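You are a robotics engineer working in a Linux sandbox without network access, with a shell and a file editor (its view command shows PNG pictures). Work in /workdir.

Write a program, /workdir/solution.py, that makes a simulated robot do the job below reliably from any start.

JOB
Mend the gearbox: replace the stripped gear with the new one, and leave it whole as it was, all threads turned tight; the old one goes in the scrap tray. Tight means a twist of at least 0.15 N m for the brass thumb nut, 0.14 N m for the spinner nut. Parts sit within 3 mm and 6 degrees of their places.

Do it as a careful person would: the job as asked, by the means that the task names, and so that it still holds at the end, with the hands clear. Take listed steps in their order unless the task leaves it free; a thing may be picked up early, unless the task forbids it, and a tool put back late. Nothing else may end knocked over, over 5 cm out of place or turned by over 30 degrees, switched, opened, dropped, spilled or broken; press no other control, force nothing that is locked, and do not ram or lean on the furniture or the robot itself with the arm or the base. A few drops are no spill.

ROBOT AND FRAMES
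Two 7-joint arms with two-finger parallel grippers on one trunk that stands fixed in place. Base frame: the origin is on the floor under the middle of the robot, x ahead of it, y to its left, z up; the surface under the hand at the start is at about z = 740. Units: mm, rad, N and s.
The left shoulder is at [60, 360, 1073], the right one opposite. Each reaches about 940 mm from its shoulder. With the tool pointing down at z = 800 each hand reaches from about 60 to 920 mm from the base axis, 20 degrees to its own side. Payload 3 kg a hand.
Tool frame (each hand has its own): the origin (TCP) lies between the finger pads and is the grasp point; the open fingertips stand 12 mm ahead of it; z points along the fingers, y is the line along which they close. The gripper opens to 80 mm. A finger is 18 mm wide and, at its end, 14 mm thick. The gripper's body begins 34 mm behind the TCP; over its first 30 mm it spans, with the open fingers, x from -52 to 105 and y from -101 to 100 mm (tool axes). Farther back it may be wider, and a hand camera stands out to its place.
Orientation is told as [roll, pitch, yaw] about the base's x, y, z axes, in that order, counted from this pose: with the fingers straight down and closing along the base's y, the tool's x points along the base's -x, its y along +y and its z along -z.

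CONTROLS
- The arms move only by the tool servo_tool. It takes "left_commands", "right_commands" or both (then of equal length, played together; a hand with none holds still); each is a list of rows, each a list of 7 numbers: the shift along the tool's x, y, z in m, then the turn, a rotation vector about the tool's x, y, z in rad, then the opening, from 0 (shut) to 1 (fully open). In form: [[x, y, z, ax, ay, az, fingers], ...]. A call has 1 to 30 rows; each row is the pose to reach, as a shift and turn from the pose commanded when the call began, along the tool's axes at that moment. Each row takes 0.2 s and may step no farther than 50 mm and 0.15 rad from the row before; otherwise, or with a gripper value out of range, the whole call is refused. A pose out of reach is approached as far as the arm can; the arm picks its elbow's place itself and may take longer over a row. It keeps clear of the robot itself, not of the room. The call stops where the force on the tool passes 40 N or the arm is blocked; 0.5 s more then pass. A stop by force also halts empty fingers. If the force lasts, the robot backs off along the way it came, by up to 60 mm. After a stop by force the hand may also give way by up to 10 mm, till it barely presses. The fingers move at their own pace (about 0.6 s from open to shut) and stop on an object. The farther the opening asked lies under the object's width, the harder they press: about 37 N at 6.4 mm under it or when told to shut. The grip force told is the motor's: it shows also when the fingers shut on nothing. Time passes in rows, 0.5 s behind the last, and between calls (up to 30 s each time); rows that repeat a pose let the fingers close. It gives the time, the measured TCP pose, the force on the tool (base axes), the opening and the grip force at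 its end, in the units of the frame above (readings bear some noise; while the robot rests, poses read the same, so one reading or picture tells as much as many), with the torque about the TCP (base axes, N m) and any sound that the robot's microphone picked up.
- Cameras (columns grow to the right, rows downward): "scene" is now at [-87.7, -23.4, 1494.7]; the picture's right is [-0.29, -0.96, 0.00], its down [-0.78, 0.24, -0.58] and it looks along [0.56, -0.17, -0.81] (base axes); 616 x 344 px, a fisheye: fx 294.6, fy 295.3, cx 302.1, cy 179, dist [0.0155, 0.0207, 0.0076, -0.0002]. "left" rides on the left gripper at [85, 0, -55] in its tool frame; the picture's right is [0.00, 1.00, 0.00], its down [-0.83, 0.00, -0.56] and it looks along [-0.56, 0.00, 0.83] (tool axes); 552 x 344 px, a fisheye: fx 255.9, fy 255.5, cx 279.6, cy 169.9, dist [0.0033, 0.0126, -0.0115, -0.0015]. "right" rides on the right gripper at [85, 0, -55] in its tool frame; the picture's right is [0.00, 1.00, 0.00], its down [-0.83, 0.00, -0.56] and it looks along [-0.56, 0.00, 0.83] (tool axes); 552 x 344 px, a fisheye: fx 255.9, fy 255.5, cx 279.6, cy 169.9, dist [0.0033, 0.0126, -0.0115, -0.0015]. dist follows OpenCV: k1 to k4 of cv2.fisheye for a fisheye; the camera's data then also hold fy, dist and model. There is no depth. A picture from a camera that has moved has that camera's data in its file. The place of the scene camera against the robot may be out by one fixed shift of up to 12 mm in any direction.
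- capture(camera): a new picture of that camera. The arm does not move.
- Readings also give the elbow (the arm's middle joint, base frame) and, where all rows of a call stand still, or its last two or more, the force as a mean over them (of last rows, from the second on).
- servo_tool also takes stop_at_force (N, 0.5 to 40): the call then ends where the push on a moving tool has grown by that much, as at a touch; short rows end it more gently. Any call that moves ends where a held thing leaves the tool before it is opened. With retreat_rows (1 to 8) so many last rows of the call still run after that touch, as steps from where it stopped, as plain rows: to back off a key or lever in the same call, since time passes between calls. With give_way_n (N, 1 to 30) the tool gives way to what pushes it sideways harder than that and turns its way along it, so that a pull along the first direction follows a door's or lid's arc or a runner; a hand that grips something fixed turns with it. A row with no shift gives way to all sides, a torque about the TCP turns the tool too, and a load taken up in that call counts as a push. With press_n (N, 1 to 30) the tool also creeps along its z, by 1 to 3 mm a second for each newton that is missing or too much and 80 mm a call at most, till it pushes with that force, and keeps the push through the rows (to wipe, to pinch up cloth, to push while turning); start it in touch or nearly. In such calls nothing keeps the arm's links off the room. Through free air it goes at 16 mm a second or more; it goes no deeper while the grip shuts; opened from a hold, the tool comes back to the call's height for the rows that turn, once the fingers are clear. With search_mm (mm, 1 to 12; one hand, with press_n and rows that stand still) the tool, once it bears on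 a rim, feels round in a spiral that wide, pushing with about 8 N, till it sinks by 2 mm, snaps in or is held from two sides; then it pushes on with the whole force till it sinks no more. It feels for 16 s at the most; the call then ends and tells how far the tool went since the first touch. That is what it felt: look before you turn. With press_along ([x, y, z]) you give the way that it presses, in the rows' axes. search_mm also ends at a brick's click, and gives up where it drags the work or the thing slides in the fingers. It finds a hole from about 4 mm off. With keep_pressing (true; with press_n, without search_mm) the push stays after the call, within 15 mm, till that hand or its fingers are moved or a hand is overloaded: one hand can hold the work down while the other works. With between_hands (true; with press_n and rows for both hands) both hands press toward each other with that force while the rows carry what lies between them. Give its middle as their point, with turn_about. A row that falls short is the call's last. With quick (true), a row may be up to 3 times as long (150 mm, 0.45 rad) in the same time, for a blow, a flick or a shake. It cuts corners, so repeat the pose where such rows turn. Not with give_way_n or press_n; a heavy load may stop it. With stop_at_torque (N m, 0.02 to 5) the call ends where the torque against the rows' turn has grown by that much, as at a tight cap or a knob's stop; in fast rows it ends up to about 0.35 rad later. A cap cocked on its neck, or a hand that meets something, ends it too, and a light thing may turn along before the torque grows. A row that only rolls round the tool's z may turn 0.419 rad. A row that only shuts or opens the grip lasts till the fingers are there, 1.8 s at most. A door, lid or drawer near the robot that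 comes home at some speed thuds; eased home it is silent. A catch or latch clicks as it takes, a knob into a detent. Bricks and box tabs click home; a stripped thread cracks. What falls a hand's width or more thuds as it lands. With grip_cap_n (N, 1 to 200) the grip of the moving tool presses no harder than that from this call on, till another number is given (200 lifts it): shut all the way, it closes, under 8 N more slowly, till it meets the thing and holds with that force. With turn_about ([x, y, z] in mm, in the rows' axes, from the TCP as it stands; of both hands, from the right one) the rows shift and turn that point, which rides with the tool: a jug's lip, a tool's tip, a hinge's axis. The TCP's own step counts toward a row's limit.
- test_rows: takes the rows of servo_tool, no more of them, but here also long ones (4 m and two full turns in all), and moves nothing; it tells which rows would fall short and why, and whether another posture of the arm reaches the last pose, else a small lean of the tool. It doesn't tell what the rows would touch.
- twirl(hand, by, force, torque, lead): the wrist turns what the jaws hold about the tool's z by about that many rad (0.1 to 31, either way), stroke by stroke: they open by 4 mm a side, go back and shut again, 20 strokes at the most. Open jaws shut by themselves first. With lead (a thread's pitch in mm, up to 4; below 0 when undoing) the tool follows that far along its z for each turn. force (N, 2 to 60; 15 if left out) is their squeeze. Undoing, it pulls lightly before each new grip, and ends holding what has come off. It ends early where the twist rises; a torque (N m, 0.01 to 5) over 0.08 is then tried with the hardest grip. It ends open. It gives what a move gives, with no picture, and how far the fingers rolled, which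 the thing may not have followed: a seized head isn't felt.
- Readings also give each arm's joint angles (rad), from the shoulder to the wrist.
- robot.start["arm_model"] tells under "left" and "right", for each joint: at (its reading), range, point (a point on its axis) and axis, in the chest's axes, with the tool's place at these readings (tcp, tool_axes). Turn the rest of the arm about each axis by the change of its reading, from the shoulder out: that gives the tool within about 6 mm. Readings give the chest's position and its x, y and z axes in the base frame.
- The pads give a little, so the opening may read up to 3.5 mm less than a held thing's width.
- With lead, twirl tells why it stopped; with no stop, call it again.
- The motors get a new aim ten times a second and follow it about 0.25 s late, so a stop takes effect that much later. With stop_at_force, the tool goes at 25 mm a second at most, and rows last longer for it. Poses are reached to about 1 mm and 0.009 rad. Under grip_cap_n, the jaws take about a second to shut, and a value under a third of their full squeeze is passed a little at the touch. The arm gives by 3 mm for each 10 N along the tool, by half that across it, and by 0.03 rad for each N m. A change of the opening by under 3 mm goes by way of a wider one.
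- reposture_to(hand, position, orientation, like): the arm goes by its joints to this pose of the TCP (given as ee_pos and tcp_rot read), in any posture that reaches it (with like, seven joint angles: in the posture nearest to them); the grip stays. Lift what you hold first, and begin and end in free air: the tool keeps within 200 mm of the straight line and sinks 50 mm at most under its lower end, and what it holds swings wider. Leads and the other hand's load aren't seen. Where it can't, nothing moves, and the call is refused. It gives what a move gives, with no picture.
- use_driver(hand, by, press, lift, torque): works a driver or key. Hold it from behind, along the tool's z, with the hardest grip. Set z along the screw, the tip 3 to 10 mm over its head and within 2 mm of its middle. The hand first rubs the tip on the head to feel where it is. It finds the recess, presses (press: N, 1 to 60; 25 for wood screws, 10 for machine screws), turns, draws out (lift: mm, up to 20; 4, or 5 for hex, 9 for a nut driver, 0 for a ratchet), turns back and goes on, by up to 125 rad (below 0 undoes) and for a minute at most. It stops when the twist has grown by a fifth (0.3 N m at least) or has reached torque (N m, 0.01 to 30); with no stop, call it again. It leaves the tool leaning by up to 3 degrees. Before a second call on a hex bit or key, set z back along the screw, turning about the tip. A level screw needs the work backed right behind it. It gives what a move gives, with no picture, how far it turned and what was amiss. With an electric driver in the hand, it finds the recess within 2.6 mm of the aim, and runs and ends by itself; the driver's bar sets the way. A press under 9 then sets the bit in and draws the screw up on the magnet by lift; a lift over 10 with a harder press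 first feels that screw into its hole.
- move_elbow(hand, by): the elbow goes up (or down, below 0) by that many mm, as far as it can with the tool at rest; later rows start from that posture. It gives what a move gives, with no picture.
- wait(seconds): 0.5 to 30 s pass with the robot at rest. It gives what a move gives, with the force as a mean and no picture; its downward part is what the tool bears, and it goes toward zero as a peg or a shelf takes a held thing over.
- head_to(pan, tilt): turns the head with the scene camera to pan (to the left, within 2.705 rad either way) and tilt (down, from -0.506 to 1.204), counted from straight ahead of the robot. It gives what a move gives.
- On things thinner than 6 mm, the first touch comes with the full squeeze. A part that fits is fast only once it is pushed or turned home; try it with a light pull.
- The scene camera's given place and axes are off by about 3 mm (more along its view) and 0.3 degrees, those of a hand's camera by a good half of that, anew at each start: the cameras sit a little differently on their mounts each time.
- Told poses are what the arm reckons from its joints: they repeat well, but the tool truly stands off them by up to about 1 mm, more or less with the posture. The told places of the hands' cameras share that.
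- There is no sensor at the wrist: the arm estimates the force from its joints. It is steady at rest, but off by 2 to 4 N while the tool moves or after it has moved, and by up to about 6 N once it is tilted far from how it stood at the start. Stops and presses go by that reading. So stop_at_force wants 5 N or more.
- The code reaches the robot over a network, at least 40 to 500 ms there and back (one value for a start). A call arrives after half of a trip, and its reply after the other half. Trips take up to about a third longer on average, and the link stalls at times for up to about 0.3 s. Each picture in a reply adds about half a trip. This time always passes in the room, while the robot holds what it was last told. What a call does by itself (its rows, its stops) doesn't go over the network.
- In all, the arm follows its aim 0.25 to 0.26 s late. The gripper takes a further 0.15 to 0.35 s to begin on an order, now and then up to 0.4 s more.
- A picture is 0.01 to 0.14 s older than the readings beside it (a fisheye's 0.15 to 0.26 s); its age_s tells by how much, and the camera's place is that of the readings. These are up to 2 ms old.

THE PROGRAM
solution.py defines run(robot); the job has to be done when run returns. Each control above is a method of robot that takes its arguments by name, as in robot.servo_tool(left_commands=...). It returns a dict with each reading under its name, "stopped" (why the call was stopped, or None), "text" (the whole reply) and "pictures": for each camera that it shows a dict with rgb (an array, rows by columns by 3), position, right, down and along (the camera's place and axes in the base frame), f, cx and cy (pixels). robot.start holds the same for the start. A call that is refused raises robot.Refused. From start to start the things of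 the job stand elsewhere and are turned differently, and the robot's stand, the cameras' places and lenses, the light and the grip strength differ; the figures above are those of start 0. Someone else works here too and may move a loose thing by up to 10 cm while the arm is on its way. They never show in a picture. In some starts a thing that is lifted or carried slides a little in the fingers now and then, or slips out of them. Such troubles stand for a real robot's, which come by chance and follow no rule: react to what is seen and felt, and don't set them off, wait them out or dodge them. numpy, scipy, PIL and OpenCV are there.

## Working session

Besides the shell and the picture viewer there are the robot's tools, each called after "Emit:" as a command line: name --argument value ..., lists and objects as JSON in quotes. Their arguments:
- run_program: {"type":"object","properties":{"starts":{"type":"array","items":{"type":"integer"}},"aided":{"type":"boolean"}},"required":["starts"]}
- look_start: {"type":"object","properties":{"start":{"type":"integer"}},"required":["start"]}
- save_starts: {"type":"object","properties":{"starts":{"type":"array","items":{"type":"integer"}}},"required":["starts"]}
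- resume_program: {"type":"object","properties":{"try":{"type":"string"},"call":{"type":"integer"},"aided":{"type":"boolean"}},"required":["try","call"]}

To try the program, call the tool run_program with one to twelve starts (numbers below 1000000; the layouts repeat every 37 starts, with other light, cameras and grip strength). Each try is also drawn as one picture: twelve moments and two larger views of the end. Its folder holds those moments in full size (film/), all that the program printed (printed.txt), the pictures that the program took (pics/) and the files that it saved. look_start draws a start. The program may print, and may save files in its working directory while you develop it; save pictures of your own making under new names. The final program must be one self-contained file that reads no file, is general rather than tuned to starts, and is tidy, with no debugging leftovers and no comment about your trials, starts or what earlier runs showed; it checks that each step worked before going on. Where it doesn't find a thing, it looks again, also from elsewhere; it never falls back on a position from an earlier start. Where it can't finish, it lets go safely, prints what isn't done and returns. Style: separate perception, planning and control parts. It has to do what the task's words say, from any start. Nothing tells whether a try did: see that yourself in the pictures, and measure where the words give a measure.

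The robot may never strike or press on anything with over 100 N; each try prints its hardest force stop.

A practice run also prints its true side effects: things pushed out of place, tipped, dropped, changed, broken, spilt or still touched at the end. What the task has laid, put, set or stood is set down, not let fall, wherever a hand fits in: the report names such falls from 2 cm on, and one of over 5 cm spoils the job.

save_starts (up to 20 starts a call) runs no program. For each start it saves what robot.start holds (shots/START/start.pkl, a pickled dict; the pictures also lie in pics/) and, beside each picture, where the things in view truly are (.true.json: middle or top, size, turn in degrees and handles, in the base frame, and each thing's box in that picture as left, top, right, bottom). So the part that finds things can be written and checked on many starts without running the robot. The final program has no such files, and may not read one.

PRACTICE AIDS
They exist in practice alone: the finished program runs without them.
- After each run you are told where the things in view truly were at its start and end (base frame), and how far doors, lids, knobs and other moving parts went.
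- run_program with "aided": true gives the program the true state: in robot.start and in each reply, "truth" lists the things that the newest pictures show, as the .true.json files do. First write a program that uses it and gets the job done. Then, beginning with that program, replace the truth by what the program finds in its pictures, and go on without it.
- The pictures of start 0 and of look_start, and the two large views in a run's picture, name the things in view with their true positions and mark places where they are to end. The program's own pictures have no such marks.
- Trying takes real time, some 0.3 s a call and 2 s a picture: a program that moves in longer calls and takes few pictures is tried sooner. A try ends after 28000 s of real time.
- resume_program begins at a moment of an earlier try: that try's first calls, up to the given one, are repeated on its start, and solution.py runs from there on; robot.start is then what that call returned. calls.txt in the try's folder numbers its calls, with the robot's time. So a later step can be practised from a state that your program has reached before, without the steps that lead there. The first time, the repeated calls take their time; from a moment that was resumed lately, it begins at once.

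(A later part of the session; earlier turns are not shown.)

```bash
cd /workdir; grep -n "unscrew\|close_on" runs/044_start54/log.txt | tail -62 | cut -d: -f2- | cut -c1-200; tail -6 runs/044_start54/log.txt | cut -c1-200
```

```text
  149.3 #65 travel<close_on<unscrew l [800.1 256.5 928.1] [-0.002, 0.0, -1.571] F [2.5, 0.6, -0.5] Tz 0.17 w 37.1 g0 j3 0.3 j7 -1.3  
  150.6 #66 travel<close_on<unscrew l [799.9 256.5 873.4] [-0.004, 0.0, -1.571] F [-0.1, 0.2, 1.9] Tz 0.33 w 37.1 g0 j3 0.3 j7 -1.3  
  153.2 #67 feel_down<close_on<unscrew l [800.2 256.4 846.7] [0.005, -0.003, -1.562] F [0.7, 0.4, -0.6] Tz 0.0 w 37.1 g0 j3 0.3 j7 -1.3  
  154.4 #68 feel_down<close_on<unscrew l [800.4 256.4 844.3] [0.005, -0.003, -1.562] F [1.2, -0.4, 1.3] Tz 0.04 w 37.1 g0 j3 0.3 j7 -1.3  
  155.5 #69 grip<close_on<unscrew l [799.9 256.4 844.1] [0.004, -0.002, -1.562] F [-2.5, 1.2, 2.5] Tz 0.12 w 21.8 g37 j3 0.3 j7 -1.3  {nut [ 0.1 -0.4 -7.1] y-90 t0} 
  159.0 #70 grip<unscrew<detach l [800.6 256.5 844.2] [-0.002, 0.005, -3.136] F [3.0, -0.8, 0.0] Tz 0.18 w 21.8 g37 j3 0.5 j7 -2.8  {nut [-0.6 -0.5 -7.2] y-90 t0} 
  159.9 #71 unscrew<detach<take l [800.6 256.5 844.2] [-0.002, 0.004, -3.136] F [-2.2, -0.2, 1.0] Tz 0.01 w 21.8 g37 j3 0.5 j7 -2.8  {nut [-0.6 -0.5 -7.2] y-90 t0} 
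  162.8 #72 unscrew<detach<take l [799.8 256.2 845.1] [0.0, 0.0, 1.363] F [-3.8, -0.8, 1.1] Tz 0.08 w 21.8 g37 j3 -0.2 j7 1.4  {nut [ 0.2 -0.2 -7.1] y168 t0} 
  163.7 #73 pulls_free<unscrew<detach l [799.8 256.2 845.1] [0.0, 0.0, 1.362] F [-2.3, -2.5, -3.3] Tz 0.14 w 21.8 g37 j3 -0.2 j7 1.4  {nut [ 0.2 -0.2 -7.1] y168 t0} 
  168.4 #74 grip<unscrew<detach l [801.4 256.4 844.9] [-0.003, 0.001, -3.138] F [-1.6, 0.1, 0.0] Tz -0.09 w 21.4 g37 j3 0.5 j7 -2.8  {nut [-1.4 -0.4 -7.9] y167 t0} 
  171.3 #75 unscrew<detach<take l [799.7 255.3 845.6] [0.0, 0.002, 1.367] F [-9.8, -1.1, 3.8] Tz 0.09 w 21.4 g37 j3 -0.2 j7 1.4  {nut [ 0.3  0.7 -7.6] y64 t0} 
  172.3 #76 pulls_free<unscrew<detach l [799.7 255.3 845.6] [0.0, 0.002, 1.365] F [-4.3, -2.8, -3.0] Tz 0.08 w 21.4 g37 j3 -0.2 j7 1.4  {nut [ 0.3  0.7 -7.6] y64 t0} 
  177.8 #77 grip<unscrew<detach l [801.4 256.4 845.2] [-0.005, 0.005, -3.135] F [0.3, 3.1, 0.8] Tz 0.02 w 21.8 g37 j3 0.5 j7 -2.8  {nut [-1.4 -0.4 -7.2] y64 t0} 
  180.7 #78 unscrew<detach<take l [799.6 255.3 846.1] [0.0, 0.002, 1.374] F [-9.7, 1.3, 5.4] Tz 0.14 w 21.8 g37 j3 -0.2 j7 1.4  {nut [ 0.4  0.7 -7.1] y-37 t0} 
  181.6 #79 pulls_free<unscrew<detach l [799.6 255.3 846.1] [-0.002, 0.002, 1.372] F [-3.1, 0.8, -2.0] Tz 0.18 w 21.8 g37 j3 -0.2 j7 1.4  {nut [ 0.4  0.7 -7.1] y-37 t0} 
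  186.7 #80 grip<unscrew<detach l [801.3 256.5 846. ] [-0.002, 0.005, -3.135] F [1.1, 0.9, -0.4] Tz 0.09 w 21.8 g37 j3 0.5 j7 -2.8  {nut [-1.3 -0.5 -7. ] y-37 t0} 
  189.6 #81 unscrew<detach<take l [799.9 256.1 846.8] [0.0, -0.004, 1.372] F [-3.2, 3.1, 1.1] Tz 0.09 w 21.4 g37 j3 -0.3 j7 1.4  {nut [ 0.1 -0.1 -7.8] y-145 t0} 
  190.6 #82 pulls_free<unscrew<detach l [799.9 256.1 846.8] [0.002, -0.004, 1.37] F [-1.8, 1.5, -3.3] Tz 0.04 w 21.4 g37 j3 -0.3 j7 1.4  {nut [ 0.1 -0.1 -7.8] y-145 t0} 
  195.3 #83 grip<unscrew<detach l [801.5 256.6 845.8] [-0.002, 0.007, -3.131] F [1.2, 2.8, 0.0] Tz 0.08 w 21.8 g37 j3 0.5 j7 -2.8  {nut [-1.5 -0.6 -6.8] y-145 t0} 
  198.3 #84 unscrew<detach<take l [799.7 255.  846.9] [-0.002, 0.0, 1.363] F [-0.9, 1.9, 0.6] Tz -0.05 w 21.8 g37 j3 -0.2 j7 1.4  {nut [ 0.3  1.  -6.9] y114 t0} 
  199.2 #85 pulls_free<unscrew<detach l [799.7 255.  846.9] [-0.002, 0.0, 1.363] F [0.5, 1.8, -4.3] Tz 0.03 w 21.8 g37 j3 -0.2 j7 1.4  {nut [ 0.3  1.  -6.9] y114 t0} 
  204.3 #86 grip<unscrew<detach l [801.2 256.3 847.2] [-0.002, 0.002, -3.133] F [0.8, 0.2, -1.2] Tz 0.17 w 21.8 g37 j3 0.5 j7 -2.8  {nut [-1.2 -0.3 -7.2] y114 t0} 
  207.3 #87 unscrew<detach<take l [800.  256.7 848. ] [-0.002, -0.002, 1.375] F [-4.0, 4.0, 2.4] Tz 0.04 w 21.4 g37 j3 -0.3 j7 1.4  {nut [ 0.  -0.7 -8. ] y6 t0} 
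  208.2 #88 pulls_free<unscrew<detach l [800.  256.7 848. ] [0.0, 0.0, 1.375] F [-2.5, 3.1, -2.4] Tz 0.14 w 21.4 g37 j3 -0.3 j7 1.4  {nut [ 0.  -0.7 -8. ] y6 t0} 
  213.3 #89 grip<unscrew<detach l [801.2 256.4 847.5] [-0.002, 0.007, -3.138] F [-0.5, 0.3, -0.9] Tz 0.18 w 21.8 g37 j3 0.5 j7 -2.8  {nut [-1.2 -0.4 -7.5] y5 t0} 
  216.2 #90 unscrew<detach<take l [799.5 255.3 848.3] [0.001, 0.0, 1.367] F [-8.9, 1.1, 1.5] Tz 0.02 w 21.8 g38 j3 -0.3 j7 1.4  {nut [ 0.5  0.7 -7.3] y-96 t0} 
  217.1 #91 pulls_free<unscrew<detach l [799.5 255.3 848.3] [0.0, 0.002, 1.372] F [-2.6, 0.3, -3.9] Tz 0.08 w 21.8 g36 j3 -0.3 j7 1.4  {nut [ 0.5  0.7 -7.3] y-95 t0} 
  222.2 #92 grip<unscrew<detach l [801.3 256.6 847.6] [-0.005, 0.001, -3.134] F [2.1, 3.2, -1.9] Tz 0.1 w 21.8 g37 j3 0.5 j7 -2.8  {nut [-1.3 -0.6 -6.6] y-95 t0} 
  225.1 #93 unscrew<detach<take l [799.8 256.6 848.6] [0.0, -0.002, 1.374] F [-5.0, 2.4, 2.4] Tz 0.15 w 21.4 g37 j3 -0.3 j7 1.4  {nut [ 0.2 -0.6 -7.6] y156 t0} 
  226.0 #94 pulls_free<unscrew<detach l [799.8 256.6 848.7] [0.0, -0.002, 1.372] F [-2.8, 3.0, -3.3] Tz 0.13 w 21.4 g37 j3 -0.3 j7 1.4  {nut [ 0.2 -0.6 -7.7] y156 t0} 
  230.7 #95 grip<unscrew<detach l [801.1 256.6 848.6] [-0.003, 0.007, -3.134] F [2.3, 0.3, -0.2] Tz 0.03 w 21.8 g37 j3 0.5 j7 -2.8  {nut [-1.1 -0.6 -7.6] y156 t0} 
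  233.6 #96 unscrew<detach<take l [800.2 255.1 849.4] [0.002, -0.003, 1.372] F [-3.2, 1.0, 2.8] Tz 0.06 w 21.8 g37 j3 -0.3 j7 1.4  {nut [-0.2  0.9 -7.4] y54 t0} 
  234.5 #97 pulls_free<unscrew<detach l [800.1 255.3 850.4] [0.004, -0.003, 1.372] F [-3.3, -1.3, 0.9] Tz 0.08 w 21.8 g37 j3 -0.3 j7 1.4  {nut [-0.1  0.7 -7.4] y54 t0} 
  238.8 #98 grip<unscrew<detach l [800.9 256.8 849.8] [0.0, 0.005, -3.133] F [1.8, -0.1, -1.1] Tz 0.08 w 21.8 g36 j3 0.5 j7 -2.8  {nut [-0.9 -0.8 -7.8] y54 t0} 
  241.7 #99 unscrew<detach<take l [800.  255.7 850.4] [-0.003, -0.002, 1.374] F [-4.4, 1.3, -0.6] Tz 0.1 w 21.8 g37 j3 -0.3 j7 1.4  {nut [ 0.   0.3 -8.4] y-48 t0} 
  242.6 #100 pulls_free<unscrew<detach l [800.1 255.8 851.6] [-0.003, 0.0, 1.372] F [-1.6, 0.4, -2.5] Tz 0.16 w 21.8 g37 j3 -0.3 j7 1.4  {nut [-0.1  0.2 -8.6] y-48 t0} 
  247.3 #101 grip<unscrew<detach l [801.2 256.7 849.9] [0.0, 0.005, -3.133] F [0.3, 2.0, 1.3] Tz 0.1 w 21.4 g37 j3 0.5 j7 -2.8  {nut [-1.2 -0.7 -7.9] y-45 t0} 
  250.2 #102 unscrew<detach<take l [799.9 255.4 850. ] [0.002, 0.002, 1.368] F [-2.3, 0.2, 3.6] Tz 0.11 w 21.4 g36 j3 -0.3 j7 1.4  {nut [ 0.1  0.6 -8. ] y-147 t0} 
  251.3 #103 pulls_free<unscrew<detach l [800.  255.2 850.6] [-0.002, -0.003, 1.37] F [-2.3, 1.0, -0.5] Tz 0.13 w 21.4 g37 j3 -0.3 j7 1.4  {nut [ 0.   0.8 -8.6] y-147 t0} 
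  255.8 #104 grip<unscrew<detach l [801.3 256.1 848.6] [-0.002, 0.005, -3.134] F [-0.1, 0.5, 0.0] Tz 0.15 w 21.8 g36 j3 0.5 j7 -2.8  {nut [-1.3 -1.1 -6.6] y-149 t0} 
  258.7 #105 unscrew<detach<take l [800.  255.2 849.1] [0.0, -0.002, 1.373] F [-5.5, 2.3, 2.5] Tz 0.08 w 21.8 g37 j3 -0.3 j7 1.4  {nut [ 0.   0.8 -7.1] y109 t0} 
  259.6 #106 pulls_free<unscrew<detach l [800.1 255.1 850.2] [-0.002, -0.002, 1.372] F [-2.9, 2.1, -1.7] Tz 0.05 w 21.8 g37 j3 -0.3 j7 1.4  {nut [-0.1  0.9 -7.2] y109 t0} 
  264.7 #107 grip<unscrew<detach l [801.6 256.3 849.1] [-0.002, 0.007, -3.138] F [0.4, -0.3, -0.8] Tz 0.03 w 21.8 g37 j3 0.5 j7 -2.8  {nut [-1.6 -0.3 -7.1] y109 t0} 
  267.6 #108 unscrew<detach<take l [800.1 255.8 849.4] [0.0, 0.0, 1.37] F [-4.7, 2.2, 1.6] Tz 0.02 w 21.4 g36 j3 -0.3 j7 1.4  {nut [-0.1  0.2 -7.4] y5 t0} 
  268.6 #109 pulls_free<unscrew<detach l [800.2 255.7 850.7] [0.0, 0.0, 1.368] F [-1.6, 0.3, -0.5] Tz 0.14 w 21.4 g37 j3 -0.3 j7 1.4  {nut [-0.2  0.3 -7.7] y5 t0} 
  273.0 #110 grip<unscrew<detach l [801.4 256.1 849.1] [-0.005, 0.003, -3.135] F [-0.9, 2.3, 0.4] Tz 0.1 w 21.8 g37 j3 0.5 j7 -2.8  {nut [-1.4 -1.1 -7.1] y5 t1} 
  275.9 #111 unscrew<detach<take l [800.1 255.3 849.2] [0.003, -0.005, 1.367] F [-4.4, 2.0, 2.4] Tz 0.2 w 21.8 g37 j3 -0.3 j7 1.4  {nut [-0.1  0.7 -7.2] y-97 t0} 
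  276.8 #112 pulls_free<unscrew<detach l [800.2 255.3 850.1] [0.003, -0.002, 1.372] F [-4.7, 3.4, -2.2] Tz 0.3 w 21.8 g37 j3 -0.3 j7 1.4  {nut [-0.2  0.7 -7.1] y-97 t0} 
  281.5 #113 grip<unscrew<detach l [801.9 256.2 849.1] [-0.002, 0.005, -3.138] F [0.3, 3.1, 0.2] Tz 0.15 w 21.8 g37 j3 0.5 j7 -2.8  {nut [-1.9 -1.2 -7.1] y-99 t0} 
  284.4 #114 unscrew<detach<take l [800.  255.4 849.3] [-0.002, -0.005, 1.37] F [-6.4, 1.6, 3.1] Tz 0.08 w 21.4 g37 j3 -0.3 j7 1.4  {nut [ 0.   0.6 -7.3] y156 t0} 
  285.3 #115 pulls_free<unscrew<detach l [800.  255.1 850.5] [-0.003, -0.005, 1.368] F [-2.0, 1.2, -1.9] Tz 0.12 w 21.4 g37 j3 -0.3 j7 1.4  {nut [ 0.   0.9 -7.5] y155 t0} 
  290.5 #116 grip<unscrew<detach l [802.  256.2 849.3] [-0.003, 0.003, -3.136] F [1.8, -1.4, 0.9] Tz 0.12 w 21.8 g37 j3 0.5 j7 -2.8  {nut [-2.  -1.2 -7.3] y155 t0} 
  293.3 #117 unscrew<detach<take l [800.3 256.  849. ] [0.002, -0.002, 1.37] F [-5.1, 3.0, 0.8] Tz 0.07 w 21.4 g37 j3 -0.3 j7 1.4  {nut [-0.3  0.  -7. ] y60 t0} 
  294.2 #118 pulls_free<unscrew<detach l [800.3 255.9 849.5] [0.003, -0.002, 1.368] F [-3.7, 2.7, -2.5] Tz 0.16 w 21.4 g37 j3 -0.3 j7 1.4  {nut [-0.3  0.1 -7.5] y60 t0} 
  299.2 #119 grip<unscrew<detach l [801.7 256.2 848.8] [-0.004, 0.002, -3.133] F [0.7, -0.1, -0.3] Tz 0.23 w 21.8 g37 j3 0.5 j7 -2.8  {nut [-1.7 -1.2 -6.8] y60 t0} 
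  302.1 #120 unscrew<detach<take l [800.  255.2 849.1] [-0.003, 0.002, 1.374] F [-6.7, 2.2, 4.7] Tz 0.01 w 21.8 g37 j3 -0.3 j7 1.4  {nut [ 0.   0.8 -7.1] y-41 t0} 
  303.0 #121 pulls_free<unscrew<detach l [799.9 255.2 849.6] [-0.002, 0.001, 1.372] F [-4.9, 1.1, -1.2] Tz -0.01 w 21.8 g37 j3 -0.3 j7 1.4  {nut [ 0.1  0.8 -7.6] y-41 t0} 
  307.9 #122 grip<unscrew<detach l [801.9 256.3 849. ] [-0.005, 0.005, -3.138] F [2.7, -0.9, 1.4] Tz 0.06 w 21.4 g37 j3 0.5 j7 -2.8  {nut [-1.9 -0.3 -7. ] y-44 t0} 
  310.8 #123 unscrew<detach<take l [799.9 254.7 849. ] [-0.002, -0.002, 1.372] F [-7.0, 2.0, 2.0] Tz 0.05 w 21.4 g37 j3 -0.3 j7 1.4  {nut [ 0.1  1.3 -7. ] y-146 t0} 
  311.8 #124 pulls_free<unscrew<detach l [800.1 254.7 850.1] [-0.003, 0.0, 1.37] F [-3.2, 0.0, -1.2] Tz 0.02 w 21.4 g37 j3 -0.3 j7 1.4  {nut [-0.1  1.3 -7.1] y-146 t0} 
  316.7 #125 grip<unscrew<detach l [801.6 256.4 849.5] [-0.002, 0.006, -3.137] F [0.9, 0.6, -1.5] Tz 0.16 w 21.8 g37 j3 0.5 j7 -2.8  {nut [-1.6 -0.4 -7.5] y-146 t0} 
  318.2 #126 release<unscrew<detach l [801.6 256.4 849.5] [-0.001, 0.007, -3.136] F [1.2, 1.1, -1.4] Tz 0.18 w 37.1 g0 j3 0.5 j7 -2.8  
  310.8 #123 unscrew<detach<take l [799.9 254.7 849. ] [-0.002, -0.002, 1.372] F [-7.0, 2.0, 2.0] Tz 0.05 w 21.4 g37 j3 -0.3 j7 1.4  {nut [ 0.1  1.3 -7. ] y-146 t0} 
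  311.8 #124 pulls_free<unscrew<detach l [800.1 254.7 850.1] [-0.003, 0.0, 1.37] F [-3.2, 0.0, -1.2] Tz 0.02 w 21.4 g37 j3 -0.3 j7 1.4  {nut [-0.1  1.3 -7.1] y-146 t0} 
  316.7 #125 grip<unscrew<detach l [801.6 256.4 849.5] [-0.002, 0.006, -3.137] F [0.9, 0.6, -1.5] Tz 0.16 w 21.8 g37 j3 0.5 j7 -2.8  {nut [-1.6 -0.4 -7.5] y-146 t0} 
  318.2 #126 release<unscrew<detach l [801.6 256.4 849.5] [-0.001, 0.007, -3.136] F [1.2, 1.1, -1.4] Tz 0.18 w 37.1 g0 j3 0.5 j7 -2.8  
  319.5 #127 travel<withdraw<<module> l [801.2 255.9 926.9] [0.0, 0.007, -3.134] F [2.5, 0.3, -1.0] Tz -0.02 w 37.1 g0 j3 0.6 j7 -2.8  
  325.0 #128 travel<withdraw<<module> l [ 619.8  519.5 1013.1] [0.0, 0.0, 0.003] F [2.0, -0.9, -1.6] Tz 0.07 w 37.1 g0 j3 0.1 j7 -0.3  
```

View /workdir/runs/044_start54/film.png

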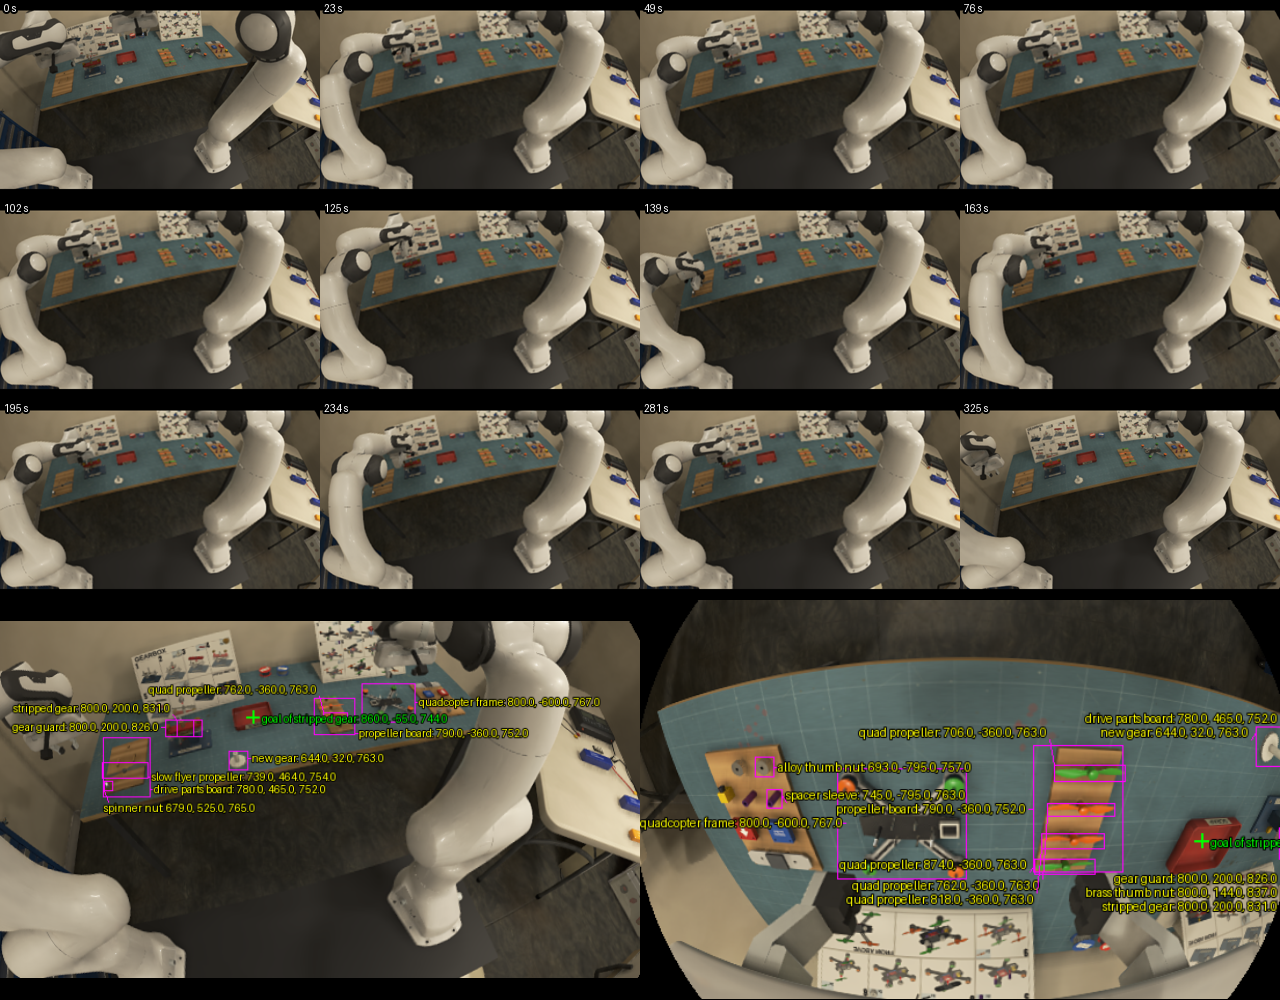

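```bash
cd /workdir && grep -n "def pulls_free" -A32 dev/p_ctrl.py && grep -n "pulls_free" dev/p_job.py && grep -h pulls_free runs/04[1234]_*/log.txt | head -20
```

```text
173:    def pulls_free(self):
174-        """Whether what the fingers are shut on follows a light pull."""
175-        start = self.pos[2]
176-        self.move(self.aim.at_height(start + 3))
177-        return self.pos[2] > start + 1.5
178-
179-    def drag(self, poses):
180-        """Put the fingertips on what lies under the first pose and slide it along, pressing lightly."""
181-        top = poses[0].pos[2]
182-        self.travel(poses[0].at_height(top + 25), DRAG_OPENING)
183-        if self.feel_down(top - 20):
184-            steps = [(pose.at_height(self.pos[2]), DRAG_OPENING) for pose in poses for _ in range(2)]
185-            self.servo(steps, press_n=9, press_along=[float(v) for v in -UP @ self.aim.axes])
186-            self.adopt_reading()
187-        self.move(self.aim.shifted(10 * UP))
188-
189-    def spans(self, part):
190-        return part.width - part.slack < self.width < part.width + 1.5
191-
192-    def grip(self, part, pose=None):
193-        """Shut on the part; given a pose close by, open a little and go there first."""
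194-        self.load, steps = None, []
195-        if pose:
196-            steps = [(p, part.width + 9) for p in [self.aim, *self.aim.line_to(pose), pose]]
197-        self.play(steps + [(pose or self.aim, 0.0)])
198-        if not self.spans(part):
199-            self.play([(self.aim, 0.0)] * 3)
200-        if self.stopped or not self.spans(part):
201-            self.release(part)
202-            raise Missed(f"the fingers did not close on the {part.name}")
203-
204-    def release(self, part):
205-        self.load = None
246:            if hand.pulls_free():
325:            if not hand.pulls_free():
   30.9 #18 pulls_free<unscrew<detach l [750.   99.9 878.6] [-0.002, 0.002, 1.145] F [-0.4, -1.1, -10.3] Tz 0.04 w 25.5 g39 j3 -0.2 j7 1.4  {propelle [  0.    0.1 -19.6] y-90 t0} {spinner  [0.  0.1 2.4] y168 t0} 
   39.4 #21 pulls_free<unscrew<detach l [750.   99.7 879.8] [0.0, 0.003, 1.147] F [1.0, -1.0, -7.8] Tz -0.07 w 26.0 g39 j3 -0.2 j7 1.4  {propelle [  0.    0.3 -20.8] y-90 t0} {spinner  [0.  0.3 2.2] y66 t0} 
   48.3 #24 pulls_free<unscrew<detach l [749.8  99.3 880.3] [0.002, 0.005, 1.147] F [-1.5, -2.1, -5.3] Tz 0.0 w 25.5 g38 j3 -0.2 j7 1.4  {propelle [  0.2   0.7 -21.3] y-90 t0} {spinner  [0.2 0.7 2.7] y-37 t0} 
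   56.8 #27 pulls_free<unscrew<detach l [749.9  99.2 880.6] [-0.002, 0.004, 1.147] F [-0.7, -3.7, -6.7] Tz -0.01 w 25.8 g39 j3 -0.2 j7 1.4  {propelle [  0.1   0.8 -21.6] y-90 t0} {spinner  [0.1 0.8 2.4] y-139 t0} 
   65.3 #30 pulls_free<unscrew<detach l [749.6  99.4 881.5] [-0.002, 0.005, 1.14] F [-0.6, -1.4, -8.3] Tz -0.01 w 25.8 g39 j3 -0.2 j7 1.4  {propelle [  0.4   0.6 -22.5] y-90 t0} {spinner  [0.4 0.6 2.5] y119 t0} 
   74.0 #33 pulls_free<unscrew<detach l [749.6  99.2 882.3] [0.0, 0.002, 1.141] F [-0.2, -2.6, -6.3] Tz 0.01 w 25.5 g39 j3 -0.2 j7 1.4  {propelle [  0.4   0.8 -23.3] y-90 t0} {spinner  [0.4 0.8 2.7] y18 t0} 
   83.0 #36 pulls_free<unscrew<detach l [749.7  99.3 883.4] [0.0, 0.005, 1.143] F [0.1, -3.2, -5.8] Tz 0.0 w 26.0 g39 j3 -0.2 j7 1.4  {propelle [  0.3   0.7 -24.4] y-90 t0} {spinner  [0.3 0.7 2.6] y-84 t0} 
   91.3 #39 pulls_free<unscrew<detach l [750.   99.8 883.9] [0.0, 0.003, 1.138] F [1.0, -1.9, -7.1] Tz 0.06 w 25.5 g39 j3 -0.2 j7 1.4  {propelle [  0.    0.2 -24.9] y-90 t0} {spinner  [0.  0.2 2.1] y172 t0} 
   99.8 #42 pulls_free<unscrew<detach l [750.2 100.  887.6] [-0.002, 0.003, 1.145] F [0.7, 0.1, -2.7] Tz -0.06 w 26.0 g39 j3 -0.2 j7 1.4  {propelle [ -0.2   0.  -28.6] y-90 t0} {spinner  [-0.2  0.   2.4] y70 t0} 
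  151.4 #73 pulls_free<unscrew<detach l [749.8 155.4 845.6] [-0.002, 0.005, 1.209] F [-0.9, -1.1, -6.0] Tz -0.1 w 21.6 g39 j3 -0.2 j7 1.4  {nut [ 0.2  0.6 -7.6] y169 t0} 
  160.4 #76 pulls_free<unscrew<detach l [749.7 155.1 846. ] [-0.002, -0.002, 1.211] F [-0.7, 1.6, -8.1] Tz -0.07 w 22.1 g40 j3 -0.2 j7 1.4  {nut [ 0.3  0.9 -8. ] y66 t0} 
  168.8 #79 pulls_free<unscrew<detach l [749.8 155.3 846.3] [-0.003, 0.0, 1.206] F [0.5, 0.5, -6.1] Tz -0.02 w 21.6 g39 j3 -0.2 j7 1.4  {nut [ 0.2  0.7 -7.3] y-36 t0} 
  177.2 #82 pulls_free<unscrew<detach l [749.7 155.  847.1] [-0.004, 0.0, 1.213] F [2.0, -1.5, -6.9] Tz -0.11 w 22.1 g39 j3 -0.2 j7 1.4  {nut [ 0.3  1.  -8.1] y-138 t0} 
  185.8 #85 pulls_free<unscrew<detach l [749.7 155.6 848.2] [0.0, 0.002, 1.211] F [2.7, -0.7, -6.8] Tz -0.14 w 21.6 g40 j3 -0.2 j7 1.4  {nut [ 0.3  0.4 -8.2] y118 t0} 
  194.6 #88 pulls_free<unscrew<detach l [749.7 155.4 848.6] [-0.002, 0.003, 1.21] F [2.0, -1.6, -9.7] Tz -0.02 w 21.8 g40 j3 -0.2 j7 1.4  {nut [ 0.3  0.6 -8.6] y16 t0} 
  203.1 #91 pulls_free<unscrew<detach l [749.7 155.7 848.7] [-0.002, 0.002, 1.211] F [1.6, -1.7, -10.6] Tz -0.05 w 21.8 g39 j3 -0.2 j7 1.4  {nut [ 0.3  0.3 -7.7] y-87 t0} 
  211.6 #94 pulls_free<unscrew<detach l [750.  155.9 849.7] [-0.003, 0.004, 1.206] F [1.1, -1.9, -9.9] Tz -0.05 w 21.6 g39 j3 -0.2 j7 1.4  {nut [ 0.   0.1 -7.7] y172 t0} 
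  220.2 #97 pulls_free<unscrew<detach l [750.1 156.2 852.5] [0.001, 0.004, 1.211] F [1.2, -0.8, -3.1] Tz -0.06 w 22.1 g39 j3 -0.2 j7 1.4  {nut [-0.1 -0.2 -8.5] y70 t1} 
  250.9 #114 pulls_free<unscrew<detach l [749.7  43.7 845.2] [0.0, 0.005, 1.072] F [-1.6, -2.1, -7.5] Tz 0.03 w 21.6 g39 j3 -0.2 j7 1.4  {nut [ 0.3  0.3 -7.2] y167 t0} 
  259.4 #117 pulls_free<unscrew<detach l [750.   43.7 845.8] [-0.003, 0.0, 1.07] F [0.0, -2.2, -9.8] Tz -0.05 w 21.8 g39 j3 -0.2 j7 1.4  {nut [ 0.   0.3 -7.8] y65 t0} 
```

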